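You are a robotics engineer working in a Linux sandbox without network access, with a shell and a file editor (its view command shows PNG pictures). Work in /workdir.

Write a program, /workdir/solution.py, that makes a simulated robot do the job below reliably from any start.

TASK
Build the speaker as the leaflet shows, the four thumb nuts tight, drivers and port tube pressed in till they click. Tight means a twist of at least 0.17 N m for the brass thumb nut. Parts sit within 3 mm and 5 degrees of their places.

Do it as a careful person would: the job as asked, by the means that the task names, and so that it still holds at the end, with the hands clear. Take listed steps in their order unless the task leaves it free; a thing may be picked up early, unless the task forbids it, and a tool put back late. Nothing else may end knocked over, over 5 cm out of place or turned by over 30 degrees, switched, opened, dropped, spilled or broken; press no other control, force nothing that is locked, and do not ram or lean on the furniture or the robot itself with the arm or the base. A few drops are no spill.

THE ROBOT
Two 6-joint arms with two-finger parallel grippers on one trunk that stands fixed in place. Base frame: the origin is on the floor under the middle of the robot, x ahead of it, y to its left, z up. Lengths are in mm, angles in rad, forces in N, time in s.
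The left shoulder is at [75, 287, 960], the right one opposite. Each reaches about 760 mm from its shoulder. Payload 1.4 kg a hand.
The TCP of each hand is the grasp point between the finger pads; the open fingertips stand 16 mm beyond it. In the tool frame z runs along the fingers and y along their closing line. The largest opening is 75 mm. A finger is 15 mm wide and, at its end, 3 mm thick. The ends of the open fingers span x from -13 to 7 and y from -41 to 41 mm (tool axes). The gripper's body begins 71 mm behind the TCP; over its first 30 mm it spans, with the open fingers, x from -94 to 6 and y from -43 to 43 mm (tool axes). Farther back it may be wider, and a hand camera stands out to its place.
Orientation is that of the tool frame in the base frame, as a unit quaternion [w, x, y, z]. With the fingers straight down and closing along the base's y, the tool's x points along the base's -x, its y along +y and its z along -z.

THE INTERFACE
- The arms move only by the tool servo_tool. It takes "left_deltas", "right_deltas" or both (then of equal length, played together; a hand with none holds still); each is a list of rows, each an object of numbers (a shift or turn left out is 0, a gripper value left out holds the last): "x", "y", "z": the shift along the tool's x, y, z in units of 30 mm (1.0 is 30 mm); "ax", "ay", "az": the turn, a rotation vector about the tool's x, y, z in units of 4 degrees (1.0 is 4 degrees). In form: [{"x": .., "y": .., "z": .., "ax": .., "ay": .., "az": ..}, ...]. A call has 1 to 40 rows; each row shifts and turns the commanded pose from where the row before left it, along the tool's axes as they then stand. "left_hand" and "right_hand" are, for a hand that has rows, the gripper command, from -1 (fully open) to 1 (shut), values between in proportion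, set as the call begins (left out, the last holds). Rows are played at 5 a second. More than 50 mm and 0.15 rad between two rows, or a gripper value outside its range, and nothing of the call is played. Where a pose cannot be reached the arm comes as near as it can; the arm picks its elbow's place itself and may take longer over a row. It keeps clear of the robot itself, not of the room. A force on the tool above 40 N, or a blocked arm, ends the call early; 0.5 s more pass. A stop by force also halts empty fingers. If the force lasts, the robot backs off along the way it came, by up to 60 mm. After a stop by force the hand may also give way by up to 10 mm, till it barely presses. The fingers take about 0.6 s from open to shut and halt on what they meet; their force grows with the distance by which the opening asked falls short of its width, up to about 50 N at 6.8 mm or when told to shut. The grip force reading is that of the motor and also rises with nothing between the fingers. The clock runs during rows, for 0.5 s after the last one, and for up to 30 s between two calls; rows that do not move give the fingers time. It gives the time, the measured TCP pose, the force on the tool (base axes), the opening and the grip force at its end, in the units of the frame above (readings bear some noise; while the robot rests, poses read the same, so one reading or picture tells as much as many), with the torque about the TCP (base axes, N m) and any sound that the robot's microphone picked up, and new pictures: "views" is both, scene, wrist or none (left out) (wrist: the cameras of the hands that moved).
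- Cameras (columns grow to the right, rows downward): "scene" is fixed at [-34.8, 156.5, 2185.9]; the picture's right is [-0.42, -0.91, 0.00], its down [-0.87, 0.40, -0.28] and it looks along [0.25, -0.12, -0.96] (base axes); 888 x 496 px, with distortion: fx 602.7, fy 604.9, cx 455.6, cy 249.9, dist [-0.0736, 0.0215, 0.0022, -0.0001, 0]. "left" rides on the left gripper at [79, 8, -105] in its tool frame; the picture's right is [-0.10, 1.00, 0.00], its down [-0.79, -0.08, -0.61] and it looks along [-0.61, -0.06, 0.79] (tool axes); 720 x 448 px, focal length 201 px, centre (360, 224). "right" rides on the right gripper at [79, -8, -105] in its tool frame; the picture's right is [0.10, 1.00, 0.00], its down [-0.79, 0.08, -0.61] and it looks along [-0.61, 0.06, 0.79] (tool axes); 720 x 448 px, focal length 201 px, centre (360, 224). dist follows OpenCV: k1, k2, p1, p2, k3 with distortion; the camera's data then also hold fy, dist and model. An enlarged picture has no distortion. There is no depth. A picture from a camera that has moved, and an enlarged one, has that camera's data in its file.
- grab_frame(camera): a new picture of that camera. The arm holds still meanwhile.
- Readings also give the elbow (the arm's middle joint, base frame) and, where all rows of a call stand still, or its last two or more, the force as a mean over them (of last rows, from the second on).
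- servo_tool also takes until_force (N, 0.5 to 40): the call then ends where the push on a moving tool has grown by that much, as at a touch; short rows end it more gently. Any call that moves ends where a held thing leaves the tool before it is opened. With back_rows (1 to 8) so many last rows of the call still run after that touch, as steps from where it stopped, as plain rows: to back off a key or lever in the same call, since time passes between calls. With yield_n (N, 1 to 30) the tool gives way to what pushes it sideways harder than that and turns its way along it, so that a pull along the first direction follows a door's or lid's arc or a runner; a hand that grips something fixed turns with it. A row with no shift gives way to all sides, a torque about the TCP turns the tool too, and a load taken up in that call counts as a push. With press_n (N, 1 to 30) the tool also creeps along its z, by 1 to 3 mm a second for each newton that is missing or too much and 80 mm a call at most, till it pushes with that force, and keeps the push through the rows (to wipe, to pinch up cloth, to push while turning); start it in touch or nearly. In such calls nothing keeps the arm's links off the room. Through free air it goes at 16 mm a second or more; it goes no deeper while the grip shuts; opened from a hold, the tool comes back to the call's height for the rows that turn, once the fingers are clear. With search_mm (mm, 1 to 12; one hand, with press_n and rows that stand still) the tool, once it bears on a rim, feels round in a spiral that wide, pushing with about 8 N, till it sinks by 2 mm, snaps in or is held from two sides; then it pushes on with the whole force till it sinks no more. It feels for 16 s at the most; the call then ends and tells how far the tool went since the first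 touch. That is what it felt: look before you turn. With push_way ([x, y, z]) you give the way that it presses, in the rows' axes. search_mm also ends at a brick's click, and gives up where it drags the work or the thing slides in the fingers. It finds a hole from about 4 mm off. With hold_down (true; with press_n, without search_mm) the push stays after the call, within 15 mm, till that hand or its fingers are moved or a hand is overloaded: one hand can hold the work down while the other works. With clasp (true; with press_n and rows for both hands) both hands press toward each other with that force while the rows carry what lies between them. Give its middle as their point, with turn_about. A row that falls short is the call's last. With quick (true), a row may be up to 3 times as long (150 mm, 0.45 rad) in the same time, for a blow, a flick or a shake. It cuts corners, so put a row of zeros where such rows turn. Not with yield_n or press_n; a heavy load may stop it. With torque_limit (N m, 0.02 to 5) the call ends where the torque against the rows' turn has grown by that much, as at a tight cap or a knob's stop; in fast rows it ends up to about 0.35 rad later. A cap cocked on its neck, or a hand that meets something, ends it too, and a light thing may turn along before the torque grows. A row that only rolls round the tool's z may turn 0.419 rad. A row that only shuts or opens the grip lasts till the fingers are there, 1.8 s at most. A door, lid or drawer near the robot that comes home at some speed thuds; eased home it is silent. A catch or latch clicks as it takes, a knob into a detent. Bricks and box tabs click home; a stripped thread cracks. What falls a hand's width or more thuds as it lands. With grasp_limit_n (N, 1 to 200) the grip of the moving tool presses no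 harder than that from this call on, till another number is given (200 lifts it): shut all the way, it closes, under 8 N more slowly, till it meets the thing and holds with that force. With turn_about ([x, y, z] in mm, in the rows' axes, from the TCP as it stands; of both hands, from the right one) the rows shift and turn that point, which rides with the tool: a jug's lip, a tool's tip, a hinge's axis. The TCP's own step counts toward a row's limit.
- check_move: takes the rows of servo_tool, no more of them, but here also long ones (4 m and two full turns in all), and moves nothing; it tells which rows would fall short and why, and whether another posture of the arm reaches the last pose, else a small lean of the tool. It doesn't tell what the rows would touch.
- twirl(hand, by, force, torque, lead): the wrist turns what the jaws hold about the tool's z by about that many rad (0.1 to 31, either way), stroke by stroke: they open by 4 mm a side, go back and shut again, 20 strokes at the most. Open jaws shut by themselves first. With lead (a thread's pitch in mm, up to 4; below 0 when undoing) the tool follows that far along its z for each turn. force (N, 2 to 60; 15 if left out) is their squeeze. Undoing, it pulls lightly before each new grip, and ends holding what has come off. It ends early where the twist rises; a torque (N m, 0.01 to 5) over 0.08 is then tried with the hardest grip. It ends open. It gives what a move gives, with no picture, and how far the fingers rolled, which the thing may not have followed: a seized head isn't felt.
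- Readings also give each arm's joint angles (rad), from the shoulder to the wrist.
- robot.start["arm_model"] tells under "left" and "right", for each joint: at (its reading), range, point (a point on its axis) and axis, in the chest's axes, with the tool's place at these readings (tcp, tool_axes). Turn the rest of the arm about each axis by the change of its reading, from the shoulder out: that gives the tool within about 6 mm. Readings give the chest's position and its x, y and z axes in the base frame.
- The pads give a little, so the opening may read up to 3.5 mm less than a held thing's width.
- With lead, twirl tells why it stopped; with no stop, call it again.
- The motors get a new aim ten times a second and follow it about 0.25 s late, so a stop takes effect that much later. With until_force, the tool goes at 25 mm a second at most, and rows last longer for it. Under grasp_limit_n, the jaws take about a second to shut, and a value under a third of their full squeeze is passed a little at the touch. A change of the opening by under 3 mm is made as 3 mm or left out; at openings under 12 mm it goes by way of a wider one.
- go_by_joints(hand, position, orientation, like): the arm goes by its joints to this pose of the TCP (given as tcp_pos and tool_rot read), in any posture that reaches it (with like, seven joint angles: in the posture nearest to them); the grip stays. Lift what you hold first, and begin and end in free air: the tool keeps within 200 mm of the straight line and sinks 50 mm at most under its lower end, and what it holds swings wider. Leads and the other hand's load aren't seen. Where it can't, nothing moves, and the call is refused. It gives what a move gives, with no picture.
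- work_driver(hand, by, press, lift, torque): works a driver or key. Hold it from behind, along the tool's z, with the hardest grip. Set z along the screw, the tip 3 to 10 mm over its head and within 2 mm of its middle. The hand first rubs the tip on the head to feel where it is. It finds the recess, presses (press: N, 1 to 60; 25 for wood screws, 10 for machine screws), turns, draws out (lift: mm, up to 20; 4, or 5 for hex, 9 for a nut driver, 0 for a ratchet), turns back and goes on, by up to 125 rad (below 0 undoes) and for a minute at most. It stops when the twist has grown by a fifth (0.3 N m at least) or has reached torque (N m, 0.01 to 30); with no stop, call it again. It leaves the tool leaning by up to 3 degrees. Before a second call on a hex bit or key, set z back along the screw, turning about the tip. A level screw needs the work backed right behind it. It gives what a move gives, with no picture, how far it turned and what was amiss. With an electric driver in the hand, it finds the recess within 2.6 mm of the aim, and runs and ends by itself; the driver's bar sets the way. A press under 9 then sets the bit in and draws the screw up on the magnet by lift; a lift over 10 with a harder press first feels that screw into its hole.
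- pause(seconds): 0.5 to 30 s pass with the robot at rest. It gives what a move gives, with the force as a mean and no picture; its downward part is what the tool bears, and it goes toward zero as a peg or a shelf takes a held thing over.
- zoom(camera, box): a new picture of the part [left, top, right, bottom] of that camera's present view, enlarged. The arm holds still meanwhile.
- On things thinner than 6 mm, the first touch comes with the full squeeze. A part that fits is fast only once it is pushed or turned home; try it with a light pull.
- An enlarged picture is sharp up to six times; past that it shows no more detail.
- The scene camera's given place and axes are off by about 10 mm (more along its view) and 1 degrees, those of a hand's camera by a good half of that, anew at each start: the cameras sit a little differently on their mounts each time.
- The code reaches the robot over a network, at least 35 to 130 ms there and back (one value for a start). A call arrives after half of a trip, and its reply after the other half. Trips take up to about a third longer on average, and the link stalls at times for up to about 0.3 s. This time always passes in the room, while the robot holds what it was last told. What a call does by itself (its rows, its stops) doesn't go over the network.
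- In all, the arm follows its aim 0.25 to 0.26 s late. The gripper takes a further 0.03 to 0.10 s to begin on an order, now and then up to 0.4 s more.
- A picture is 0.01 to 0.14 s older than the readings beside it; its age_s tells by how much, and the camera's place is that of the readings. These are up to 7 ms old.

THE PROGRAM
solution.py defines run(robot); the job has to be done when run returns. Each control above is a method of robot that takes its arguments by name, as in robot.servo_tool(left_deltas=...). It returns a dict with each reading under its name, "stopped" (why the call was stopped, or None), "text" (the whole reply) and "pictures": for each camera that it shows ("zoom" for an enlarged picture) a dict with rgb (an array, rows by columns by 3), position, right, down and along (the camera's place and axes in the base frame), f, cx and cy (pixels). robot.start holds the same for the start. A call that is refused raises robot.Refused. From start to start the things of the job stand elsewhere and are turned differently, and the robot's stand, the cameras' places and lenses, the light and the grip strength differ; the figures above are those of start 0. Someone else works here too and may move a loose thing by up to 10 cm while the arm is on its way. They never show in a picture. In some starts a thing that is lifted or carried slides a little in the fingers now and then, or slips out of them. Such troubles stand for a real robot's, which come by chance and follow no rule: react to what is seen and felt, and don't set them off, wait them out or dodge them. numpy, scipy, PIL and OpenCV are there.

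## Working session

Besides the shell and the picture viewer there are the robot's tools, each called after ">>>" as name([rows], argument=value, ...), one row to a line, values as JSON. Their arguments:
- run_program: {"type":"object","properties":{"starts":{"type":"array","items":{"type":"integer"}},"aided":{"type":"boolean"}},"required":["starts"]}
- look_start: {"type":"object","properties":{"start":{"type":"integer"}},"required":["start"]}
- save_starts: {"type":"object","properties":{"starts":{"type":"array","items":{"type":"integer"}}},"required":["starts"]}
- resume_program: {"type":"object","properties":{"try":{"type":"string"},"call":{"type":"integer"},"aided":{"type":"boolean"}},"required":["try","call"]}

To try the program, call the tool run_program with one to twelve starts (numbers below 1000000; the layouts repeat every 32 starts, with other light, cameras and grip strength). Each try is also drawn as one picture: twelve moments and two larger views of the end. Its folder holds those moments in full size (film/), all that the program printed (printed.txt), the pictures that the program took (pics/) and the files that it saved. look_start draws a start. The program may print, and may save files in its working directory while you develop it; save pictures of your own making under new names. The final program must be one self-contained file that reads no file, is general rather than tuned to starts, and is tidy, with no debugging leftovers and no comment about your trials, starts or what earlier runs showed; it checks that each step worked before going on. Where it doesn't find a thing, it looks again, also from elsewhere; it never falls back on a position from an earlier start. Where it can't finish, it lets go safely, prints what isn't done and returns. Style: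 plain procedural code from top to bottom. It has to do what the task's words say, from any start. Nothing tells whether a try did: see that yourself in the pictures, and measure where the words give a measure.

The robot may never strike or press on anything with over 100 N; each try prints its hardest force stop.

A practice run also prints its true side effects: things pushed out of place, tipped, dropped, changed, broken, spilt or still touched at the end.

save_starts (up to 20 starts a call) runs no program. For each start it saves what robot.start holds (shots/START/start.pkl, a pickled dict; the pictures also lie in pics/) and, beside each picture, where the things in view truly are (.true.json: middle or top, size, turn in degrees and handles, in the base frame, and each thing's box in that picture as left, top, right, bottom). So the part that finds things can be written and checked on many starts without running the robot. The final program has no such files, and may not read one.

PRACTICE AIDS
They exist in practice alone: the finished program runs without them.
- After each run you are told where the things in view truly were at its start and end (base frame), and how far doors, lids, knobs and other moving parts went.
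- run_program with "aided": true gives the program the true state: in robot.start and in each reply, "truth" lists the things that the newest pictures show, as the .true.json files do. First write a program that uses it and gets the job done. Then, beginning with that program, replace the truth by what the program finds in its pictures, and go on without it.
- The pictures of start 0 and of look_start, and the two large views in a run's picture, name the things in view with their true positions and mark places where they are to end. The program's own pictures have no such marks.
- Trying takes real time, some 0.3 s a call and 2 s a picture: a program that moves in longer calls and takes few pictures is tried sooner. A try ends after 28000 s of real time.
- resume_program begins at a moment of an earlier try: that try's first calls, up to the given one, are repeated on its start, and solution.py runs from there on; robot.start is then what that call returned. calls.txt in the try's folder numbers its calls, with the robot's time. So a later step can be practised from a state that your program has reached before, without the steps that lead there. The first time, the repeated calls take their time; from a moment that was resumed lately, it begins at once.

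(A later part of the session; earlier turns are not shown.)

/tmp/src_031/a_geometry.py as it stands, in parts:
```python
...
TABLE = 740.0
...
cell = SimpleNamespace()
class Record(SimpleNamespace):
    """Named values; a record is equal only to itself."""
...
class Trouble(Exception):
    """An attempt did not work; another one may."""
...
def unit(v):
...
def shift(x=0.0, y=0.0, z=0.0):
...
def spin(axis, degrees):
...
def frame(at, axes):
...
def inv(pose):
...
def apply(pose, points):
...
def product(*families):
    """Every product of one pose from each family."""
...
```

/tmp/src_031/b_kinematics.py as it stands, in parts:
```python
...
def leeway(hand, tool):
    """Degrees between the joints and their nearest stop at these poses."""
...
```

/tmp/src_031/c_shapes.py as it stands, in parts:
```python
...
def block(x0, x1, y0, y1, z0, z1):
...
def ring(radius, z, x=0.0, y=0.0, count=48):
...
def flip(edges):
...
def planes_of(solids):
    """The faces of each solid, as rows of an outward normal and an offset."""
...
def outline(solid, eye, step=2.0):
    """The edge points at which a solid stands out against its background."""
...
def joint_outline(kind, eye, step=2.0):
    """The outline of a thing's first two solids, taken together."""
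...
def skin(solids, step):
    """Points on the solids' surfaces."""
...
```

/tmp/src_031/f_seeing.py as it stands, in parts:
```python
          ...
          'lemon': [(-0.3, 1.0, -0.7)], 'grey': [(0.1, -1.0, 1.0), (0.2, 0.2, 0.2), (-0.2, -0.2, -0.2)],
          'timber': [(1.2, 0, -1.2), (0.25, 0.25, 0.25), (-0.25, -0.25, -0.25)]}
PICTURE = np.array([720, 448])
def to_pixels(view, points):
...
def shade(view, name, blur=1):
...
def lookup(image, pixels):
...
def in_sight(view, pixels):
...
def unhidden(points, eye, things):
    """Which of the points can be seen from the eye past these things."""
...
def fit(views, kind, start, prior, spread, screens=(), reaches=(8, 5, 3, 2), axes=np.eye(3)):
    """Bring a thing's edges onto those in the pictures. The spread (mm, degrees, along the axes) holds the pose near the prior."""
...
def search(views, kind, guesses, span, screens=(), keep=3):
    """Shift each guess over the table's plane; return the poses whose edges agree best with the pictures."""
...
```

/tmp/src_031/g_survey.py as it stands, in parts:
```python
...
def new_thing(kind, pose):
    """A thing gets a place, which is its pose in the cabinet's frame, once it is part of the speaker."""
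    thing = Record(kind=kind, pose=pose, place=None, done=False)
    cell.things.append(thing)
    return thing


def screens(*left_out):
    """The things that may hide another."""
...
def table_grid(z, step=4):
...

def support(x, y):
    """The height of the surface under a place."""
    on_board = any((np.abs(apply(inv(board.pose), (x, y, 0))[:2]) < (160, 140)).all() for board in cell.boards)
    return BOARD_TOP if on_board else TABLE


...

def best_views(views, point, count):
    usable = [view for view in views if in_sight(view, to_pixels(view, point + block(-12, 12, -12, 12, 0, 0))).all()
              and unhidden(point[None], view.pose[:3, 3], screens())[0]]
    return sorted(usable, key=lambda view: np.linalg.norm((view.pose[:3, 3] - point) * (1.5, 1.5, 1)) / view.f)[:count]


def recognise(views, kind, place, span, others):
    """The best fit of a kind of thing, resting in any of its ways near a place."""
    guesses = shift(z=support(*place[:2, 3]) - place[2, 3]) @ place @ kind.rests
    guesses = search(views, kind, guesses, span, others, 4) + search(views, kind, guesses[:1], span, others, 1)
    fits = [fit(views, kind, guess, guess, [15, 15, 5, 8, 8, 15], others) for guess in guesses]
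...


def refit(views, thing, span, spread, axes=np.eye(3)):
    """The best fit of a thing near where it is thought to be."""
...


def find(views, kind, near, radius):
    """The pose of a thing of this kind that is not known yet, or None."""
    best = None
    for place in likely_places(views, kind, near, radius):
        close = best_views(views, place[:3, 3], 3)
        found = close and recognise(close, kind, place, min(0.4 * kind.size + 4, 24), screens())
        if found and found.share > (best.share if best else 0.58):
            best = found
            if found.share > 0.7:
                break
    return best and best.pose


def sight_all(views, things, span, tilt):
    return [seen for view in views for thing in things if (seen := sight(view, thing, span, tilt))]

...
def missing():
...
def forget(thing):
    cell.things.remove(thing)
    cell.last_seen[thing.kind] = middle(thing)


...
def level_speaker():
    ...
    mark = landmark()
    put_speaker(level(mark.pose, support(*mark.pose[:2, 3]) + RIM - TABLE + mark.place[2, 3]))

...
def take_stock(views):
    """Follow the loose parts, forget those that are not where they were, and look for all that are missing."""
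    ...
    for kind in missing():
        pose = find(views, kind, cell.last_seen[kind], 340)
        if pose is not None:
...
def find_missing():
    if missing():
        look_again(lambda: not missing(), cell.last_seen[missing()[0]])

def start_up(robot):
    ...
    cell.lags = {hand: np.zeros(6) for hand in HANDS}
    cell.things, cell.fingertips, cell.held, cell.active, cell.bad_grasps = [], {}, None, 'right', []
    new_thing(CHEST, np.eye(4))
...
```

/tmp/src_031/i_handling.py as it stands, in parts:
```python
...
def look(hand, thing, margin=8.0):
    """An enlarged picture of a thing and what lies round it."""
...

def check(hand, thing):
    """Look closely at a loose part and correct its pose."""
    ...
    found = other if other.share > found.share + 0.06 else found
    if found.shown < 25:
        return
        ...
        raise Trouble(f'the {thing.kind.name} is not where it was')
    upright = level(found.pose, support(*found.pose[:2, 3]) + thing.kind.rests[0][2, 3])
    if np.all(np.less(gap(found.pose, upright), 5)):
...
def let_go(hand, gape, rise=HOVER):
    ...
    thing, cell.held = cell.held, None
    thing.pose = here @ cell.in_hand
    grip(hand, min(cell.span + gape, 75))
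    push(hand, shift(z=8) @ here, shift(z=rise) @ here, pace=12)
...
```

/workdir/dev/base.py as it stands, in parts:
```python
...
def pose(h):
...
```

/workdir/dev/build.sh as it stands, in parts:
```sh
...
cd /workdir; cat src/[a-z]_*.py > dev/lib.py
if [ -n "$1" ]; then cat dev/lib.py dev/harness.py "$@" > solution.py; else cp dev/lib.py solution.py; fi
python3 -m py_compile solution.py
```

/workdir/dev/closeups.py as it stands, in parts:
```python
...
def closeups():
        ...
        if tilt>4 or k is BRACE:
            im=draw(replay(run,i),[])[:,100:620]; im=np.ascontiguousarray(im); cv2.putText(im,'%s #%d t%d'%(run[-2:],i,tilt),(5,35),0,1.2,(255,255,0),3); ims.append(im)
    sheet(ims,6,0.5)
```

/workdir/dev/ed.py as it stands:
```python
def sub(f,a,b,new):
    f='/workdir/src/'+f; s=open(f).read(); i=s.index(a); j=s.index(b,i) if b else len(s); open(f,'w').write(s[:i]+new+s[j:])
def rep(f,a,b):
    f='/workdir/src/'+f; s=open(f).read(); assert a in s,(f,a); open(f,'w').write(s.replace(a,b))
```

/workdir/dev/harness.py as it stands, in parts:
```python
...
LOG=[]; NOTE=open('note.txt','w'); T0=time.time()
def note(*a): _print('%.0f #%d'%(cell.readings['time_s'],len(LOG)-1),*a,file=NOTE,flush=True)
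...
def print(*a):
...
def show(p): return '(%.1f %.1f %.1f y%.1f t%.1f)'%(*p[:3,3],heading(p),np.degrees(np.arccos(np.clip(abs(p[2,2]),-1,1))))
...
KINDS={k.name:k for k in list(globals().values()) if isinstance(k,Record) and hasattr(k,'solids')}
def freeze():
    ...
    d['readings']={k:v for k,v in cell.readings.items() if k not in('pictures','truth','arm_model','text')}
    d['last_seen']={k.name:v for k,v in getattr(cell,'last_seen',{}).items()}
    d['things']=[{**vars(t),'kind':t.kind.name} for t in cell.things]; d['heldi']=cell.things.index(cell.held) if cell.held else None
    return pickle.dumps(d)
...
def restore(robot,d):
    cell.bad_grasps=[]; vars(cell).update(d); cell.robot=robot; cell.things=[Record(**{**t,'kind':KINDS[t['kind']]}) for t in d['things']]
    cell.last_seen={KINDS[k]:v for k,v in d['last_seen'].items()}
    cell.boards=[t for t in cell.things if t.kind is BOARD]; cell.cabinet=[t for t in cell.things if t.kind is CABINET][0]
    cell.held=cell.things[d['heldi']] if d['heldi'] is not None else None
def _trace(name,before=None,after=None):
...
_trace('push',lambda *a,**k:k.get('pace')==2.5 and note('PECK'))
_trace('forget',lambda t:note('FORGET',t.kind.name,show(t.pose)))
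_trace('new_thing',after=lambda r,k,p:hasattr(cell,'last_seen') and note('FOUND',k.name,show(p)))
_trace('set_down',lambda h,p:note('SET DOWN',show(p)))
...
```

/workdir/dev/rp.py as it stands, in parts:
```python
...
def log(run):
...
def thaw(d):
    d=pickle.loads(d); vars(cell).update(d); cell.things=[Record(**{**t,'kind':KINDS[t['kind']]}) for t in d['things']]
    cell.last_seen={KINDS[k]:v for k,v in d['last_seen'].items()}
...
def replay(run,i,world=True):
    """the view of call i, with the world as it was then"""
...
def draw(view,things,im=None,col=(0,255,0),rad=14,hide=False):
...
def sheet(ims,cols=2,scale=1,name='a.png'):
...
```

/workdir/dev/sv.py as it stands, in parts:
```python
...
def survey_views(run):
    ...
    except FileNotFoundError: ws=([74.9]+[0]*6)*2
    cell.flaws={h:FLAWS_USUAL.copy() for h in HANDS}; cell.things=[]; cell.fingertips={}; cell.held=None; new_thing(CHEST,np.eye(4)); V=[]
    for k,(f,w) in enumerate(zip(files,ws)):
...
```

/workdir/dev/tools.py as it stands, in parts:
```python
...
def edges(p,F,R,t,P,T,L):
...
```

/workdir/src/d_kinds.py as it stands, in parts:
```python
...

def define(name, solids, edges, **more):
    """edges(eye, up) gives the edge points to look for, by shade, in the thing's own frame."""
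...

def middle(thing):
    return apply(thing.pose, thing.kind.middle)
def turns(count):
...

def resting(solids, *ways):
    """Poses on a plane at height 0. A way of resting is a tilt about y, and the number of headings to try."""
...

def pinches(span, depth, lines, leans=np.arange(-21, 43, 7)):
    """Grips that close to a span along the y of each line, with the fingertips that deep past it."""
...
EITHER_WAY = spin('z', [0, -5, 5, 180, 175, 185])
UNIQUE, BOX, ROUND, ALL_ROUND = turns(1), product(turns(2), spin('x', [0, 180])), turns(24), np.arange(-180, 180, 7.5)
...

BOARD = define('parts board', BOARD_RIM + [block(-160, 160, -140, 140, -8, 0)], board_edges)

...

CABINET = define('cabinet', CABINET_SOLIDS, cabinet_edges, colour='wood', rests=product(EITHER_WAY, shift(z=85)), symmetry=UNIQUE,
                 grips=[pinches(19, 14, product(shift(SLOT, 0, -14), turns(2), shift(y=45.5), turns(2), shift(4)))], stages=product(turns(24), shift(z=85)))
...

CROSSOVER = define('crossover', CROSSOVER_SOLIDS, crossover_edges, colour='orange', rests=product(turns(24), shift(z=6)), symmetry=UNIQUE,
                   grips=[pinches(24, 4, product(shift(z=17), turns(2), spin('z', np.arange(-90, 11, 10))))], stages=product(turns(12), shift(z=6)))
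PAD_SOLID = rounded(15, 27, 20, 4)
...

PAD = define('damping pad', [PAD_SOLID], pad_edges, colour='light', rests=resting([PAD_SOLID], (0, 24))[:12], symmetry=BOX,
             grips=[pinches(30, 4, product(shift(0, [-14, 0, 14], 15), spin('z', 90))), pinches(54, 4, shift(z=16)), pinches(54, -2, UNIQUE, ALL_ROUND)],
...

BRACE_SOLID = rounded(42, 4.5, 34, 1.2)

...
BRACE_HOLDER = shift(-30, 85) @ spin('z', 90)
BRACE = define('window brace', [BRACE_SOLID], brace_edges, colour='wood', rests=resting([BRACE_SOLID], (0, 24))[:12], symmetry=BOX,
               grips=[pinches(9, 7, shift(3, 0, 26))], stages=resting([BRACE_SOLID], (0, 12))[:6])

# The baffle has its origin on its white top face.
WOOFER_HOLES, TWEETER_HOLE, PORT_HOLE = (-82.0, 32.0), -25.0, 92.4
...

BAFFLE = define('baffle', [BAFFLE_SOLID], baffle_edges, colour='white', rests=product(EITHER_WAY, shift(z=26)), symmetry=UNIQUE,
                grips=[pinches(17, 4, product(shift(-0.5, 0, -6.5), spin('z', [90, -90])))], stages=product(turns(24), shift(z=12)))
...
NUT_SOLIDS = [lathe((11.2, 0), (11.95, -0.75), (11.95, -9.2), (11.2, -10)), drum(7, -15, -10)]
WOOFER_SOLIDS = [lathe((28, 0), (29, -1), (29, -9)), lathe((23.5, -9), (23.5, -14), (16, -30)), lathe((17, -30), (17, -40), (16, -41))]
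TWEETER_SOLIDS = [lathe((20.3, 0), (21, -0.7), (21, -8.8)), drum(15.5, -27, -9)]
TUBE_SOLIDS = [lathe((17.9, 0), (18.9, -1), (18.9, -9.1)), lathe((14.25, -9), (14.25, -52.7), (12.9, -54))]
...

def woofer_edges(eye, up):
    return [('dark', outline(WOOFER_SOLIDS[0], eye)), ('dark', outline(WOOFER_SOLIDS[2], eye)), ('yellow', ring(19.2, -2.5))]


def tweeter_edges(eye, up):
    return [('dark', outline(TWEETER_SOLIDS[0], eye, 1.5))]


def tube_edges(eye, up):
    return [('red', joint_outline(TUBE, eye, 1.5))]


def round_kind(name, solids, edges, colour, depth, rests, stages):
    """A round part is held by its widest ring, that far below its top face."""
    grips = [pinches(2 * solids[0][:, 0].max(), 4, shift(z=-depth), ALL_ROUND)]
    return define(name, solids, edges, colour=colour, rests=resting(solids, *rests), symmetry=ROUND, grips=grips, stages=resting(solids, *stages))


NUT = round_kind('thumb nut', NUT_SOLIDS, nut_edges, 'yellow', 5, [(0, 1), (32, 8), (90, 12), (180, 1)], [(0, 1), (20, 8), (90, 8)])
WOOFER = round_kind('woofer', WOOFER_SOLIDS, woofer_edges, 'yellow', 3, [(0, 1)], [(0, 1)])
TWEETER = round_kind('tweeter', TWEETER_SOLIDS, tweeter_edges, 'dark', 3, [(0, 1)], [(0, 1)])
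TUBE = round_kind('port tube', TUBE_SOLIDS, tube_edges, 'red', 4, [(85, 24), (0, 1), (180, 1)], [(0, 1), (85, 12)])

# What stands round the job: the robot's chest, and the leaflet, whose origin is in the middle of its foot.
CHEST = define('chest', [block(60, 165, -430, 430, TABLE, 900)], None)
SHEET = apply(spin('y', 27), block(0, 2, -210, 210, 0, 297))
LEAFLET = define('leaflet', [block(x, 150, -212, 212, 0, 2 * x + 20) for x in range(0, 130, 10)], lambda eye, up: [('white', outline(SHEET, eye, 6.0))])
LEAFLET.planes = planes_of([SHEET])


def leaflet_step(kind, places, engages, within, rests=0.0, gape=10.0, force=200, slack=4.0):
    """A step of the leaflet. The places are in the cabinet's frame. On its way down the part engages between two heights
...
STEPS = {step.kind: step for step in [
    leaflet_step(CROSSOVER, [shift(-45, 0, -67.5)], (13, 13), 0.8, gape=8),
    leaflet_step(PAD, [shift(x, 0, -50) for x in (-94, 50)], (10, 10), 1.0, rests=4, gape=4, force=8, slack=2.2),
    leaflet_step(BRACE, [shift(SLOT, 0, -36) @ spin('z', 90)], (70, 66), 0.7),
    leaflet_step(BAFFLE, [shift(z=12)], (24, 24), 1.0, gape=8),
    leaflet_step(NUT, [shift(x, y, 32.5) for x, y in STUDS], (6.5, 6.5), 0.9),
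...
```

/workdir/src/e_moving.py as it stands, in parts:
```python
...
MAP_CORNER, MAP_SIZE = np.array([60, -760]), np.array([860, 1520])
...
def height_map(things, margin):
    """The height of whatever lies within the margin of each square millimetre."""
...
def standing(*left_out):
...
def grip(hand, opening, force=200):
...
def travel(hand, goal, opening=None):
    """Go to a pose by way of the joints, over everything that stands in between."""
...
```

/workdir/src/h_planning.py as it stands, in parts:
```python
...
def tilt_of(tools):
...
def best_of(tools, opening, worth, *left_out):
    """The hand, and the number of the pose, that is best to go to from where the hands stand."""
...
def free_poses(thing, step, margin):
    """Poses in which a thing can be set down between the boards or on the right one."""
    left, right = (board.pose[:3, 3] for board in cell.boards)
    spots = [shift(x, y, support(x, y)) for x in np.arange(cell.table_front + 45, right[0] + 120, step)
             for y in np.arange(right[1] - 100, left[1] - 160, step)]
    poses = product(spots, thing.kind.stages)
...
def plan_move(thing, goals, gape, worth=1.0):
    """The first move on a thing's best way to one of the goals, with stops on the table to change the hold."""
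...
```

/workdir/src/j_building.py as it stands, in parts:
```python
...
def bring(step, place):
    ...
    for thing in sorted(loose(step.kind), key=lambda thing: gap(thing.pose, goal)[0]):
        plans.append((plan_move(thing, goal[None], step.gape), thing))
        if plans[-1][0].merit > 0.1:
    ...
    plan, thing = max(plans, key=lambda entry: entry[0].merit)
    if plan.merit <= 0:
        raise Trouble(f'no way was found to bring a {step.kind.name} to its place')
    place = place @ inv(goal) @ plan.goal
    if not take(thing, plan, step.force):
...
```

```bash
cd /workdir/dev && python3 - <<'E'
from ed import *
# ---- kinds
sub('d_kinds.py','def resting(','def pinches(','''def resting(solids, *ways, axis='y', sector=360):
    """Poses on a plane at height 0. A way of resting is a tilt about the axis, and the number of headings to try in the sector."""
    poses = [np.zeros((0, 4, 4))]
    for tilt, headings in ways:
        tipped = apply(spin(axis, tilt), np.vstack(solids))
        centre = (tipped.min(0) + tipped.max(0)) / 2
        poses.append(product(spin('z', np.arange(headings) * sector / headings), shift(-centre[0], -centre[1], -tipped[:, 2].min()), spin(axis, tilt)))
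    return np.vstack(poses)


''')
sub('d_kinds.py','def define(','def middle(','''def define(name, solids, edges, spills=np.zeros((0, 4, 4)), floor=None, **more):
    """A kind of thing, in its own frame.

    edges(eye, up)  the edge points to look for, by shade
    colours         the shades by which it stands out from afar
    rests, spills   the ways in which it lies at first, and after a fall
    stages          the ways in which it can be set down
    floor           the half sizes and the height of a surface on which other things may lie
    """
    points = skin(solids, 7.0)
    centre = (points.min(0) + points.max(0)) / 2
    size = np.linalg.norm(points - centre, axis=1).max()
    return Record(name=name, solids=solids, planes=planes_of(solids), edges=edges, points=points, middle=centre, size=size,
                  spills=spills, floor=floor, **more)


''')
rep('d_kinds.py',"[block(-160, 160, -140, 140, -8, 0)], board_edges)","[block(-160, 160, -140, 140, -8, 0)], board_edges, floor=(160, 140, 0))")
rep('d_kinds.py',"colour='wood', rests=product(EITHER_WAY, shift(z=85)), symmetry=UNIQUE,","colours=['wood'], rests=product(EITHER_WAY, shift(z=85)), symmetry=UNIQUE, floor=(136, 51, -70),")
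rep('d_kinds.py',"colour='orange'","colours=['orange']")
rep('d_kinds.py',"colour='white', rests=product(EITHER_WAY, shift(z=26)), symmetry=UNIQUE,","colours=['white'], rests=product(EITHER_WAY, shift(z=26)), symmetry=UNIQUE, floor=(140, 55, 0),")
sub('d_kinds.py',"PAD = define(","BRACE_SOLID =","""PAD = define('damping pad', [PAD_SOLID], pad_edges, colours=['light'], rests=resting([PAD_SOLID], (0, 12), sector=180), symmetry=BOX,
             spills=np.vstack([resting([PAD_SOLID], (90, 12), axis=axis, sector=180) for axis in 'xy']),
             stages=np.vstack([resting([PAD_SOLID], (0, 6), sector=180)] + [resting([PAD_SOLID], (18, 8), axis=axis) for axis in 'xy']),
             grips=[pinches(30, 4, product(shift(0, [-14, 0, 14], 15), spin('z', 90))), pinches(54, 4, shift(z=16)),
                    pinches(54, -2, UNIQUE, ALL_ROUND), pinches(30, -8, spin('z', 90), np.arange(37.5, 143, 7.5))])

""")
sub('d_kinds.py',"BRACE = define(","# The baffle has","""BRACE = define('window brace', [BRACE_SOLID], brace_edges, colours=['wood'], rests=resting([BRACE_SOLID], (0, 12), sector=180), symmetry=BOX,
               spills=resting([BRACE_SOLID], (90, 12), axis='x', sector=180), stages=resting([BRACE_SOLID], (0, 6), sector=180),
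               grips=[pinches(9, 7, shift(3, 0, 26))])

""")
sub('d_kinds.py',"def woofer_edges(","# What stands round","""def woofer_edges(eye, up):
    cone = ring(19.2, -2.5)
    cone[:, :3] += (eye - cone[:, :3]) * 2.5 / max(eye[2] + 2.5, 20)
    return [('dark', outline(WOOFER_SOLIDS[0], eye)), ('dark', outline(WOOFER_SOLIDS[2], eye)), ('yellow', cone if eye[2] > 20 else cone[:0])]


def tweeter_edges(eye, up):
    magnet = outline(TWEETER_SOLIDS[1], eye, 1.5)
    return [('dark', outline(TWEETER_SOLIDS[0], eye, 1.5)), ('metal', magnet if up[2] < 0.7 else magnet[:0])]


def tube_edges(eye, up):
    return [('red', joint_outline(TUBE, eye, 1.5))]


def round_kind(name, solids, edges, colours, depth, foot, rests, spills, stages):
    \"\"\"A round part is held by its widest ring, that far below its top face. Upside down it is held by its foot (a width and a depth).\"\"\"
    leans = np.arange(-135, 136, 7.5)
    grips = [pinches(2 * solids[0][:, 0].max(), 4, shift(z=-depth), leans), pinches(foot[0], 4, shift(z=-foot[1]), 180 + leans[11:-11])]
    return define(name, solids, edges, colours=colours, rests=resting(solids, *rests), spills=resting(solids, *spills), symmetry=ROUND,
                  grips=grips, stages=resting(solids, (0, 1), (105, 8), *stages))


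NUT = round_kind('thumb nut', NUT_SOLIDS, nut_edges, ['yellow'], 5, (23.9, 7), [(0, 1), (32, 8), (90, 12)], [(180, 1)], [(20, 8), (90, 8)])
WOOFER = round_kind('woofer', WOOFER_SOLIDS, woofer_edges, ['yellow', 'dark'], 3, (34, 36), [(0, 1)], [(69, 16), (180, 1)], [(69, 8)])
TWEETER = round_kind('tweeter', TWEETER_SOLIDS, tweeter_edges, ['dark'], 3, (31, 21), [(0, 1)], [(72, 16), (180, 1)], [(72, 8)])
TUBE = round_kind('port tube', TUBE_SOLIDS, tube_edges, ['red'], 4, (28.5, 46), [(85, 24), (0, 1)], [(180, 1)], [(85, 12)])
for short, length in ((NUT, 15), (TUBE, 54)):
    short.grips.append(pinches(length, 4, shift(z=-length / 2) @ spin('x', [90, -90]), np.zeros(1)))

""")
rep('f_seeing.py',"          'timber': [(1.2, 0, -1.2), (0.25, 0.25, 0.25), (-0.25, -0.25, -0.25)]}","          'timber': [(1.2, 0, -1.2), (0.25, 0.25, 0.25), (-0.25, -0.25, -0.25)], 'metal': [(0.25, 0.25, 0.25), (-0.25, -0.25, -0.25)]}")
E
cat > /tmp/t1.py <<'E'
from closeups import *
ims=[]
for run,i,k,p,tilt in sorted(closeups(),key=lambda c:c[2].name):
    if k in (WOOFER,TWEETER) and tilt>4:
        im=draw(replay(run,i),[])[:,130:590]; im=np.ascontiguousarray(im); cv2.putText(im,'%s #%d t%d'%(run[-2:],i,tilt),(5,35),0,1.2,(255,255,0),3); ims.append(im)
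print(len(ims)); sheet(ims,5,0.6)
E
./build.sh && python3 - <<'E'
exec(open('/tmp/t1.py').read())
E
```

```text
11
```

View /workdir/dev/a.png

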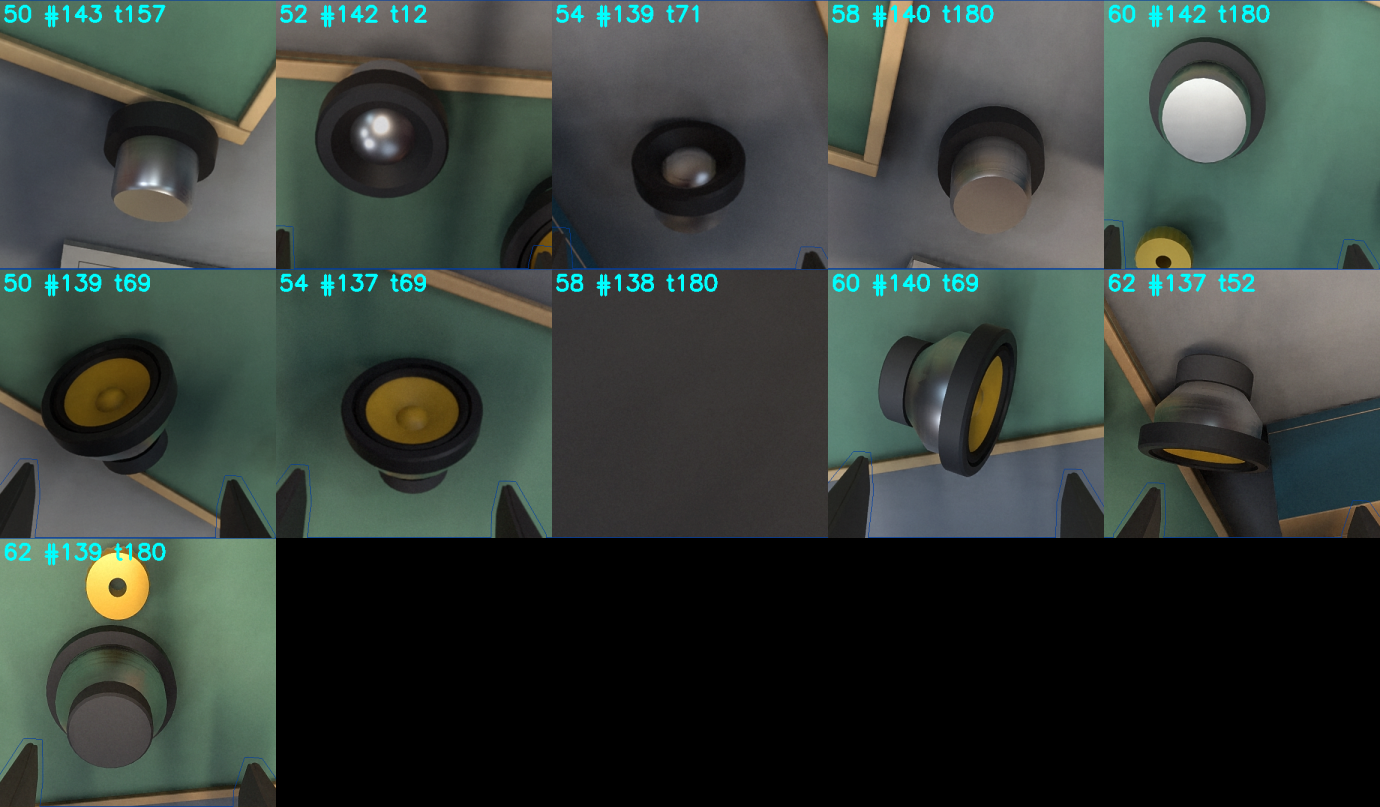

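```bash
cd /workdir/dev && python3 - <<'E'
from ed import *
sub('d_kinds.py',"def woofer_edges(","def tube_edges(","""def woofer_edges(eye, up):
    cone = ring(19.2, -2.5)
    cone[:, :3] += (eye - cone[:, :3]) * 2.5 / max(eye[2] + 2.5, 20)
    inner = ('yellow', cone) if eye[2] > 20 else ('dark', flip(ring(23.5, -9.6)))
    return [('dark', outline(WOOFER_SOLIDS[0], eye)), ('dark', outline(WOOFER_SOLIDS[2], eye)), inner]


def tweeter_edges(eye, up):
    magnet = outline(TWEETER_SOLIDS[1], eye, 1.5)
    return [('dark', outline(TWEETER_SOLIDS[0], eye, 1.5)), ('metal', magnet if up[2] < 0.7 else magnet[:0])]


""")
sub('d_kinds.py',"def round_kind(","for short, length","""def round_kind(name, solids, edges, colours, depth, foot, rests, lying):
    \"\"\"A round part is held by its widest ring, that far below its top face; upside down, by its foot (a width and a depth).\"\"\"
    leans = np.arange(-135, 136, 7.5)
    grips = [pinches(2 * solids[0][:, 0].max(), 4, shift(z=-depth), leans), pinches(foot[0], 4, shift(z=-foot[1]), 180 + leans[11:-11])]
    return define(name, solids, edges, colours=colours, symmetry=ROUND, grips=grips, rests=resting(solids, (0, 1), *rests),
                  spills=resting(solids, (180, 1), (155, 8), (lying, 16), (lying - 22, 12), (20, 8)), stages=resting(solids, (0, 1), (lying, 12), (105, 8)))


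NUT = round_kind('thumb nut', NUT_SOLIDS, nut_edges, ['yellow'], 5, (23.9, 7), [(32, 8), (90, 12), (180, 1)], 90)
NUT.stages = np.vstack([NUT.stages, resting(NUT_SOLIDS, (20, 8))])
WOOFER = round_kind('woofer', WOOFER_SOLIDS, woofer_edges, ['yellow', 'dark'], 3, (34, 36), [], 69)
TWEETER = round_kind('tweeter', TWEETER_SOLIDS, tweeter_edges, ['dark'], 3, (31, 21), [], 72)
TUBE = round_kind('port tube', TUBE_SOLIDS, tube_edges, ['red'], 4, (28.5, 46), [(85, 24), (180, 1)], 85)
""")
# ---- survey
sub('g_survey.py','def support(x, y):','def best_views(','''def support(points, others=()):
    """The height of the surface under these points: the table, a board, or the floor of one of the other things."""
    height = np.full(np.shape(points)[:-1], TABLE)
    for thing in (*cell.boards, *others):
        if thing.kind.floor:
            over = (np.abs(apply(inv(thing.pose), points)[..., :2]) < thing.kind.floor[:2]).all(-1)
            height = np.where(over, np.maximum(height, thing.pose[2, 3] + thing.kind.floor[2]), height)
    return height


def losses(kind):
    """The places at which a part of this kind was missed, the latest last."""
    return np.reshape([at for name, at in cell.lost if name == kind.name], (-1, 3))


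def last_seen(kind):
    return np.vstack([cell.boards[kind.symmetry is ROUND].pose[:3, 3], losses(kind)])[-1]


def likely_places(views, kind, colour, near, radius):
    """Free places at which most views show a patch of this kind's shape and this colour, the likeliest first."""
    shape = apply(kind.rests[0], kind.points)
    floor = support(table_grid(0), screens() if len(losses(kind)) else ())
    grid = table_grid(floor + shape[:, 2].max() - 4)
    left, right = (board.pose[:3, 3] for board in cell.boards)
    within = ((grid[..., :2] > (cell.table_front + 10, right[1] - 250)) & (grid[..., :2] < (right[0] + 280, left[1] + 250))).all(-1)
    plans = []
    for view in views:
        pixels = to_pixels(view, grid)
        steep = unit(view.pose[:3, 3] - grid)[..., 2] > 0.55
        plan = np.ma.masked_array(lookup(shade(view, colour), pixels)[..., 0], ~(in_sight(view, pixels) & within & steep))
        plans.append(plan - np.ma.median(plan))
    plan = np.maximum(np.float32(np.ma.median(np.ma.stack(plans), 0).filled(0)), -0.25)
    half = int(kind.size / 4) + 6
    headings = np.arange(0, 180, 7.5) if kind.size > 100 else np.zeros(1)
    scores = []
    for turn in headings:
        outer = apply(spin('z', turn), shape) if kind.size > 100 else ring(0.5 * kind.size + 3, 0)
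        inner = cv2.fillConvexPoly(np.zeros((2 * half + 1,) * 2, 'float32'), cv2.convexHull(np.int32(outer[:, 1::-1] / 4 + half + 0.5)), 1)
        around = cv2.dilate(inner, np.ones((11, 11))) - cv2.dilate(inner, np.ones((3, 3)))
        scores.append(cv2.filter2D(plan, -1, inner / inner.sum() - around / around.sum(), borderType=cv2.BORDER_CONSTANT))
    free = height_map(standing(), 4)[tuple((grid[..., :2] - MAP_CORNER).astype(int).transpose(2, 0, 1))] < floor + 13
    score, turn = np.max(scores, 0) * free, headings[np.argmax(scores, 0)]
    peaks = (score == ndimage.maximum_filter(score, half)) & within & free & (np.linalg.norm(grid[..., :2] - near[:2], axis=-1) < radius)
    order = np.argsort(-score[peaks])[:12]
    return shift(*grid[peaks][order].T) @ spin('z', turn[peaks][order])


''')
sub('g_survey.py','def recognise(','def refit(','''def evidence(found):
    """The edge points that were found, less those that were not."""
    return 2 * found.count - found.shown


def recognise(views, kind, place, span, others):
    """The best fit of a kind of thing, resting in any of its ways near a place."""
    fallen = len(losses(kind)) > 0
    floor = shift(z=support(place[:3, 3], others if fallen else ()) - place[2, 3]) @ place
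    guesses = search(views, kind, floor @ kind.rests, span, others, 4) + search(views, kind, floor @ kind.rests[:1], span, others, 1)
    guesses += search(views, kind, floor @ kind.spills, span, others, 8) if fallen else []
    fits = [fit(views, kind, guess, guess, [15, 15, 5, 8, 8, 15], others) for guess in guesses]
    return max(fits, key=evidence if fallen else lambda found: found.share + 0.04 * (found.pose[2, 2] > 0.98))


''')
rep('g_survey.py',"    for place in likely_places(views, kind, near, radius):","    for place in [place for colour in kind.colours for place in likely_places(views, kind, colour, near, radius)]:")
rep('g_survey.py',"    cell.last_seen[thing.kind] = middle(thing)\n","    cell.lost.append((thing.kind.name, middle(thing)))\n")
rep('g_survey.py',"support(*mark.pose[:2, 3])","support(mark.pose[:3, 3])")
rep('g_survey.py',"cell.last_seen[kind], 340","last_seen(kind), 340")
rep('g_survey.py',"cell.last_seen[missing()[0]]","last_seen(missing()[0])")
rep('g_survey.py',"cell.active, cell.bad_grasps = [], {}, None, 'right', []","cell.active, cell.bad_grasps, cell.lost = [], {}, None, 'right', [], []")
rep('g_survey.py',"""    left, right = (board.pose[:3, 3] for board in cell.boards)
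    cell.last_seen = {kind: right if kind.symmetry is ROUND else left for kind in STEPS}
""","")
rep('h_planning.py',"shift(x, y, support(x, y))","shift(x, y, support((x, y, 0)))")
rep('i_handling.py',"support(*found.pose[:2, 3])","support(found.pose[:3, 3])")
import re
s=open('harness.py').read()
s=s.replace("    d['last_seen']={k.name:v for k,v in getattr(cell,'last_seen',{}).items()}\n","").replace("    cell.last_seen={KINDS[k]:v for k,v in d['last_seen'].items()}\n","").replace("cell.bad_grasps=[];","cell.bad_grasps=[]; cell.lost=[];").replace("hasattr(cell,'last_seen') and note('FOUND'","len(LOG)>32 and note('FOUND'")
open('harness.py','w').write(s)
s=open('rp.py').read()
s=s.replace("    cell.last_seen={KINDS[k]:v for k,v in d['last_seen'].items()}\n","").replace("d=pickle.loads(d); vars","cell.lost=[]; cell.bad_grasps=[]; d=pickle.loads(d); vars")
open('rp.py','w').write(s)
s=open('sv.py').read().replace("cell.things=[];","cell.things=[]; cell.lost=[];"); open('sv.py','w').write(s)
E
./build.sh; cat > cu.py <<'E'
from closeups import *
import time,sys
def true_tilt(k,pose):
    return np.degrees(np.arccos(np.clip(pose[2,2] if k.symmetry is not BOX else abs(pose[2,2]),-1,1)))
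ims=[]
for run,i,k,p,tilt in sorted(closeups(),key=lambda c:c[2].name):
    if k is BAFFLE or len(sys.argv)>1 and k.name[:2] not in sys.argv[1:]: continue
    v=replay(run,i); cell.lost=[(k.name,p)]; t=time.time()
    f=recognise([v],k,shift(*p+(4,-3,0)),14,screens())
    e=apply(f.pose,k.middle)-p; tt=tilt if k.symmetry is not BOX else min(tilt,180-tilt); ft=true_tilt(k,f.pose)
    bad=np.linalg.norm(e)>7 or abs(tt-ft)>9
    print(k.name[:3],run[-2:],i,'t%d/%d'%(tt,ft),'%.2f'%f.share,'e%d'%evidence(f),'d%.0f'%np.linalg.norm(e),'BAD' if bad else '',end='| ')
    if bad:
        im=np.ascontiguousarray(draw(v,[Record(kind=k,pose=f.pose)],rad=30)[:,100:620]); cv2.putText(im,'%s #%d t%d'%(run[-2:],i,tilt),(5,35),0,1.2,(255,255,0),3); ims.append(im)
if ims: sheet(ims,5,0.5)
E
python3 cu.py
```

```text
cro 50 127 t0/1 0.82 e131 d6 | cro 52 127 t4/4 0.89 e162 d10 BAD| cro 54 125 t9/5 0.23 e-89 d14 BAD| cro 58 126 t6/0 0.37 e-37 d12 BAD| cro 60 125 t6/1 0.24 e-82 d19 BAD| cro 62 126 t13/12 0.88 e156 d23 BAD| dam 50 131 t0/1 0.77 e110 d7 | dam 50 133 t0/2 0.61 e51 d6 | dam 52 131 t90/88 0.73 e98 d9 BAD| dam 52 133 t0/0 0.72 e90 d10 BAD| dam 54 129 t0/88 0.25 e-71 d12 BAD| dam 54 131 t90/86 0.30 e-61 d7 | dam 58 130 t0/3 0.42 e-18 d7 BAD| dam 58 132 t0/1 0.73 e95 d12 BAD| dam 60 129 t0/3 0.37 e-35 d13 BAD| dam 60 132 t0/87 0.38 e-29 d20 BAD| dam 62 130 t0/2 0.58 e38 d24 BAD| dam 62 132 t0/2 0.64 e63 d19 BAD| twe 50 143 t157/157 0.67 e70 d13 BAD| twe 52 142 t12/12 0.83 e86 d10 BAD| twe 54 139 t71/17 0.66 e48 d11 BAD| twe 58 140 t180/14 0.34 e-24 d10 BAD| twe 60 142 t180/44 0.37 e-17 d14 BAD| twe 62 141 t0/0 0.89 e98 d15 BAD| win 50 129 t79/88 0.48 e4 d13 BAD| win 52 129 t10/88 0.34 e-58 d40 BAD| win 54 127 t42/83 0.31 e-61 d36 BAD| win 54 143 t72/86 0.22 e-82 d24 BAD| win 58 128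 t82/86 0.38 e-28 d26 BAD| win 60 127 t90/0 0.34 e-47 d38 BAD| win 62 128 t62/85 0.41 e-23 d31 BAD| win 62 144 t70/80 0.43 e-6 d27 BAD| woo 50 139 t69/68 0.88 e156 d9 BAD| woo 50 141 t0/0 0.85 e124 d9 BAD| woo 52 138 t0/2 0.81 e110 d9 BAD| woo 52 140 t0/2 0.83 e116 d11 BAD| woo 54 137 t69/68 0.88 e152 d14 BAD| woo 58 138 t180/0 0.00 e0 d741 BAD| woo 60 138 t0/48 0.54 e23 d16 BAD| woo 60 140 t69/69 0.81 e133 d13 BAD| woo 62 137 t52/48 0.36 e-43 d16 BAD| woo 62 139 t180/17 0.26 e-71 d5 BAD| 
```

```bash
cd /workdir/dev && python3 - <<'E'
from closeups import *
for run,i,k,p,tilt in sorted(closeups(),key=lambda c:c[0]):
    if k not in (WOOFER,TWEETER,CROSSOVER): continue
    v=replay(run,i); cell.lost=[(k.name,p)]
    f=recognise([v],k,shift(*p),25,screens())
    if f.share>0.7: print(k.name[:3],run[-2:],i,'%.2f'%f.share,np.round(p),np.round(apply(f.pose,k.middle)-p),np.round(v.pose[:3,3]),'lee %.0f'%leeway(v.hand,v.tool))
E
grep -A14 "CHECKPOINT dropped" ../runs/032_start62/note.txt | cut -c1-120 | head -8; ls ../runs/032_start62 | grep -v ov_
```

```text
cro 50 127 0.82 [359. 250. 766.] [-2.  6. -0.] [383. 331. 958.] lee 33
woo 50 139 0.83 [ 434. -156.  771.] [ 4.  8. -3.] [ 478. -225.  951.] lee 22
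woo 50 141 0.86 [ 350. -379.  768.] [6. 7. 0.] [ 335. -456.  950.] lee 33
cro 52 127 0.89 [335. 223. 764.] [-10.   3.   0.] [307. 149. 951.] lee 33
woo 52 138 0.80 [ 497. -240.  768.] [-8.  4. -1.] [ 492. -160.  972.] lee 28
woo 52 140 0.83 [ 345. -330.  768.] [-10.   4.  -1.] [ 360. -245.  966.] lee 34
twe 52 142 0.83 [ 425. -206.  764.] [-9.  5. -2.] [ 419. -123.  969.] lee 28
cro 54 125 0.83 [381. 325. 766.] [-25.   7.  -1.] [385. 394. 956.] lee 32
woo 54 137 0.90 [ 453. -292.  771.] [-6. 13. -1.] [ 475. -370.  952.] lee 25
cro 58 126 0.83 [433. 100. 765.] [-8. 10. -0.] [415.  31. 949.] lee 23
twe 58 140 0.72 [ 589. -229.  753.] [ 4. 17. -0.] [ 479. -265.  897.] lee 30
cro 60 125 0.86 [400. 248. 766.] [-21.   6.  -1.] [367. 163. 964.] lee 41
woo 60 138 0.84 [ 525. -171.  768.] [-13.  10.   1.] [ 430. -204.  941.] lee 21
woo 60 140 0.81 [ 385. -361.  771.] [-11.   8.  -0.] [ 402. -285.  959.] lee 34
cro 62 126 0.88 [366. 270. 768.] [ 13. -18.  -0.] [364. 189. 957.] lee 34
woo 62 139 0.82 [ 331. -383.  768.] [-14. -12.   0.] [ 336. -307.  938.] lee 43
twe 62 141 0.89 [ 305. -207.  761.] [ -8. -13.  -0.] [ 275. -140.  939.] lee 36
246 #98 CHECKPOINT dropped real 168 cpu 21
323 #125 CLOSE crossover [366. 270. 768.] tilt 13 [748.0, 787.0]
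326 #127 CLOSE window brace [383. 372. 779.] tilt 62 [748.0, 809.0]
330 #129 CLOSE damping pad [319. 353. 768.] tilt 0 [748.0, 788.0]
335 #131 CLOSE damping pad [290. 267. 768.] tilt 0 [748.0, 788.0]
339 #133 CLOSE speaker baffle [476. 331. 768.] tilt 0 [762.0, 774.0]
352 #136 CLOSE woofer [ 339. -147.  765.] tilt 52 [727.0, 804.0]
356 #138 CLOSE woofer [ 331. -383.  768.] tilt 180 [748.0, 789.0]
calls.txt
cp_098.pkl
film
film.png
log.pkl
note.txt
pics
printed.txt
solution.py
```

```bash
cd /workdir/dev && python3 - <<'E'
s=open('cu.py').read()
s=s.replace("shift(*p+(4,-3,0)),14,","shift(*p+OFF[run[-2:]]),18,").replace("bad=np.linalg.norm(e)>7 or abs(tt-ft)>9","bad=f.share<0.55 or abs(tt-ft)>9").replace("ims=[]\n","ims=[]; OFF={'50':(3,7,0),'52':(-9,4,0),'54':(-15,10,0),'58':(-4,13,0),'60':(-14,8,0),'62':(-3,-14,0)}\n").replace("'d%.0f'%np.linalg.norm(e),","")
open('cu.py','w').write(s)
E
python3 cu.py
```

```text
cro 50 127 t0/1 0.83 e135 | cro 52 127 t4/4 0.89 e162 | cro 54 125 t9/9 0.85 e144 | cro 58 126 t6/5 0.86 e148 | cro 60 125 t6/5 0.86 e141 | cro 62 126 t13/12 0.88 e157 | dam 50 131 t0/1 0.73 e94 | dam 50 133 t0/2 0.60 e48 | dam 52 131 t90/88 0.73 e96 | dam 52 133 t0/0 0.72 e89 | dam 54 129 t0/0 0.72 e90 | dam 54 131 t90/88 0.70 e82 | dam 58 130 t0/0 0.58 e41 | dam 58 132 t0/1 0.74 e95 | dam 60 129 t0/0 0.72 e87 | dam 60 132 t0/1 0.71 e88 | dam 62 130 t0/3 0.51 e16 BAD| dam 62 132 t0/2 0.57 e35 | twe 50 143 t157/156 0.66 e67 | twe 52 142 t12/12 0.83 e85 | twe 54 139 t71/17 0.69 e54 BAD| twe 58 140 t180/179 0.72 e89 | twe 60 142 t180/179 0.79 e116 | twe 62 141 t0/0 0.89 e98 | win 50 129 t79/89 0.51 e17 BAD| win 52 129 t10/87 0.37 e-47 BAD| win 54 127 t42/88 0.45 e-1 BAD| win 54 143 t72/87 0.39 e-26 BAD| win 58 128 t82/87 0.37 e-37 BAD| win 60 127 t90/89 0.83 e129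 | win 62 128 t62/1 0.48 e7 BAD| win 62 144 t70/89 0.38 e-18 BAD| woo 50 139 t69/68 0.86 e151 | woo 50 141 t0/0 0.85 e123 | woo 52 138 t0/1 0.80 e107 | woo 52 140 t0/2 0.84 e121 | woo 54 137 t69/68 0.89 e158 | woo 58 138 t180/47 0.13 e-15 BAD| woo 60 138 t0/0 0.84 e126 | woo 60 140 t69/69 0.81 e133 | woo 62 137 t52/51 0.53 e25 BAD| woo 62 139 t180/179 0.82 e126 | 
```

View /workdir/dev/a.png

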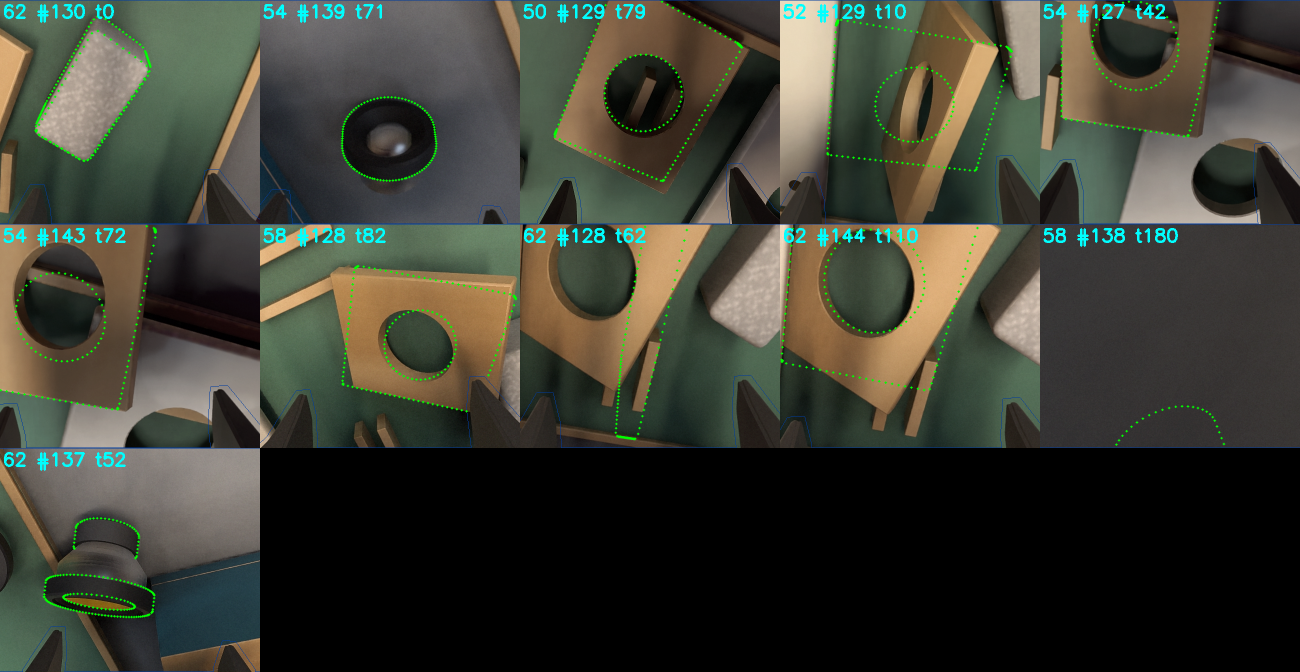

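```bash
cd /workdir/dev && python3 - <<'E'
from ed import *
sub('g_survey.py','def find(views, kind, near, radius):','def sight_all(','''def find(views, kind, near, radius):
    """The pose of a thing of this kind that is not known yet, or None. A place at which one was missed before counts less."""
    best, pose = 0.5 if len(losses(kind)) else 0.58, None
    for place in (place for colour in kind.colours for place in likely_places(views, kind, colour, near, radius)):
        close = best_views(views, place[:3, 3], 3)
        if close:
            found = recognise(close, kind, place, min(0.4 * kind.size + 4, 24), screens())
            share = found.share - 0.1 * np.sum(np.linalg.norm(losses(kind) - apply(found.pose, kind.middle), axis=1) < 15)
            best, pose = (share, found.pose) if share > best else (best, pose)
        if best > 0.7:
            break
    return pose


''')
rep('g_survey.py','''    """A thing gets a place, which is its pose in the cabinet's frame, once it is part of the speaker."""
    thing = Record(kind=kind, pose=pose, place=None, done=False)''','''    """A thing gets a place, which is its pose in the cabinet's frame, once it is part of the speaker."""
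    thing = Record(kind=kind, pose=pose, place=None, inspected=False, done=False)''')
sub('i_handling.py','def check(hand, thing):','    if found.shown < 25:','''def inspect(thing):
    """Look at a part from close by and from three sides, to see how it lies."""
    at, others, views = middle(thing), screens(thing), []
    tools = product(shift(*at), turns(24), spin('y', 180 - np.array([-10, 5, 20, 35])), shift(z=-60 - thing.kind.size))
    eyes = apply(tools, cell.mounts['left'][:3, 3] * (1, 0, 1))
    worth = 0.05 + np.array([unhidden(apply(thing.pose, thing.kind.points[::9]), eye, others).mean() ** 2 for eye in eyes])
    for _ in range(3):
        hand, choice = best_of(tools, 60, worth)
        travel(hand, tools[choice], 60)
        views.append(look(hand, thing, 25))
        worth *= 1 - np.exp(-((eyes - eyes[choice]) ** 2).sum(1) / 130 ** 2)
    trials = []
    for view in views:
        thing.pose = recognise([view], thing.kind, shift(*at), 18, others).pose
        trials.append([refit([other], thing, 8, [4, 4, 3, 2, 2, 2]) for other in views])
    fits = max(trials, key=lambda fits: sum(map(evidence, fits)))
    if np.median([found.share for found in fits]) < 0.45:
        thing.pose = shift(*at - thing.kind.middle)
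        forget(thing)
        raise Trouble(f'the {thing.kind.name} is not where it seemed to be')
    thing.pose, thing.inspected = max(fits, key=evidence).pose, True


def check(hand, thing):
    """Look closely at a loose part and correct its pose."""
    view = look(hand, thing, 14)
    found = refit([view], thing, 12, [8, 8, 3, 6, 6, 8])
    if not thing.inspected:
        other = recognise([view], thing.kind, shift(*middle(thing)), 12, screens(thing))
        found = other if other.share > found.share + 0.06 else found
''')
rep('i_handling.py',"    thing.pose = here @ cell.in_hand\n    grip(","    thing.pose, thing.inspected = here @ cell.in_hand, False\n    grip(")
rep('j_building.py',"        plans.append((plan_move(thing","        if len(losses(step.kind)) and not thing.inspected:\n            inspect(thing)\n        plans.append((plan_move(thing")
rep('j_building.py',"""    if plan.merit <= 0:
        raise Trouble(f'no way""","""    if plan.merit <= 0:
        forget(thing)
        raise Trouble(f'no way""")
sub('d_kinds.py',"BRACE = define(","# The baffle has","""BRACE_LEANS = np.concatenate([UNIQUE, product(turns(4), spin('x', [18, 38]), turns(4)[[0]])[:0], spin('x', [-38, -18, 18, 38]), spin('y', [-38, -18, 18, 38])])
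BRACE = define('window brace', [BRACE_SOLID], brace_edges, colours=['wood'], rests=resting([BRACE_SOLID], (0, 12), sector=180), symmetry=BOX,
               spills=product(turns(24)[:12], shift(z=[5, 22]), np.vstack([UNIQUE, *(spin(axis, [-38, -18, 18, 38]) for axis in 'xy')]), spin('x', 90)),
               stages=resting([BRACE_SOLID], (0, 6), sector=180), grips=[pinches(9, 7, shift(3, 0, 26))])

""")
sub('d_kinds.py',"BRACE_LEANS =","BRACE = define(","")
s=open('harness.py').read().replace("Record(**{**t,'kind'","Record(**{'inspected':False,**t,'kind'").replace("_trace('forget'","_trace('inspect',lambda t:note('INSPECT',t.kind.name,show(t.pose)),lambda r,t:note('  inspected',show(t.pose),'up %.2f'%t.pose[2,2]))\n_trace('forget'"); open('harness.py','w').write(s)
s=open('rp.py').read().replace("Record(**{**t,'kind'","Record(**{'inspected':False,**t,'kind'"); open('rp.py','w').write(s)
E
./build.sh; python3 cu.py wi; echo; cat > fd.py <<'E'
from closeups import *
import sys,time
OFF={'50':(3,7,0),'52':(-9,4,0),'54':(-15,10,0),'58':(-4,13,0),'60':(-14,8,0),'62':(-3,-14,0)}
for n in sys.argv[1:]:
    run='032_start'+n; L,E=log(run); c=int(glob.glob(f'../runs/{run}/cp_*')[-1][-7:-4])
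    V=[replay(run,e['i']) for e in E if e['i']>c][:12]; restore(run,c); T=[(k,p+OFF[n],t) for r,i,k,p,t in closeups() if r==run]
    cell.lost=[(k.name,p+(40,-50,100)) for k,p,t in T]; old=list(cell.things); t0=time.time()
    for k in missing()[::-1][:0]: pass
    take_stock(V); out=[]
    for t in cell.things:
        if t not in old:
            d,tt=min([(np.linalg.norm(middle(t)-p),tt) for k,p,tt in T if k is t.kind] or [(999,0)]); out.append('%s d%d t%d/%d'%(t.kind.name[:3],d,tt,180-tilt_of(t.pose)))
    print(n,'%ds'%(time.time()-t0),'; '.join(out),'MISSING',[k.name[:3] for k in missing()],flush=True)
E
(python3 fd.py 50 52 54 & python3 fd.py 58 60 62; wait)
```

```text
win 50 129 t79/79 0.84 e136 | win 52 129 t10/52 0.35 e-41 BAD| win 54 127 t42/81 0.64 e54 BAD| win 54 143 t72/72 0.88 e131 | win 58 128 t82/82 0.86 e135 | win 60 127 t90/89 0.84 e130 | win 62 128 t62/1 0.48 e7 BAD| win 62 144 t70/66 0.56 e30 | 
50 47s cro d4 t0/1; dam d7 t0/1; dam d5 t0/0; win d371 t79/4; baf d8 t0/0; woo d6 t0/3; woo d6 t0/2; twe d9 t157/156 MISSING []
58 49s cro d4 t6/3; dam d6 t0/0; dam d11 t0/2; win d8 t82/97; baf d7 t0/0; twe d8 t180/172 MISSING ['woo', 'woo']
60 57s cro d6 t6/4; dam d6 t0/1; dam d6 t0/2; win d376 t90/0; baf d6 t0/0; woo d2 t0/1; woo d4 t69/69; twe d94 t180/42 MISSING []
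52 64s cro d3 t4/4; dam d3 t90/90; dam d3 t0/2; win d344 t10/55; baf d2 t0/0; woo d1 t0/2; woo d3 t0/2; twe d4 t12/16 MISSING []
62 62s cro d15 t13/9; dam d15 t0/1; dam d18 t0/2; win d18 t110/109; baf d18 t0/0; woo d0 t52/52; woo d8 t52/52; twe d3 t0/0 MISSING []
54 94s cro d9 t9/9; dam d10 t90/86; dam d13 t0/2; win d53 t42/95; baf d10 t0/1; woo d9 t69/67; woo d9 t69/69; twe d1 t71/71 MISSING []
```

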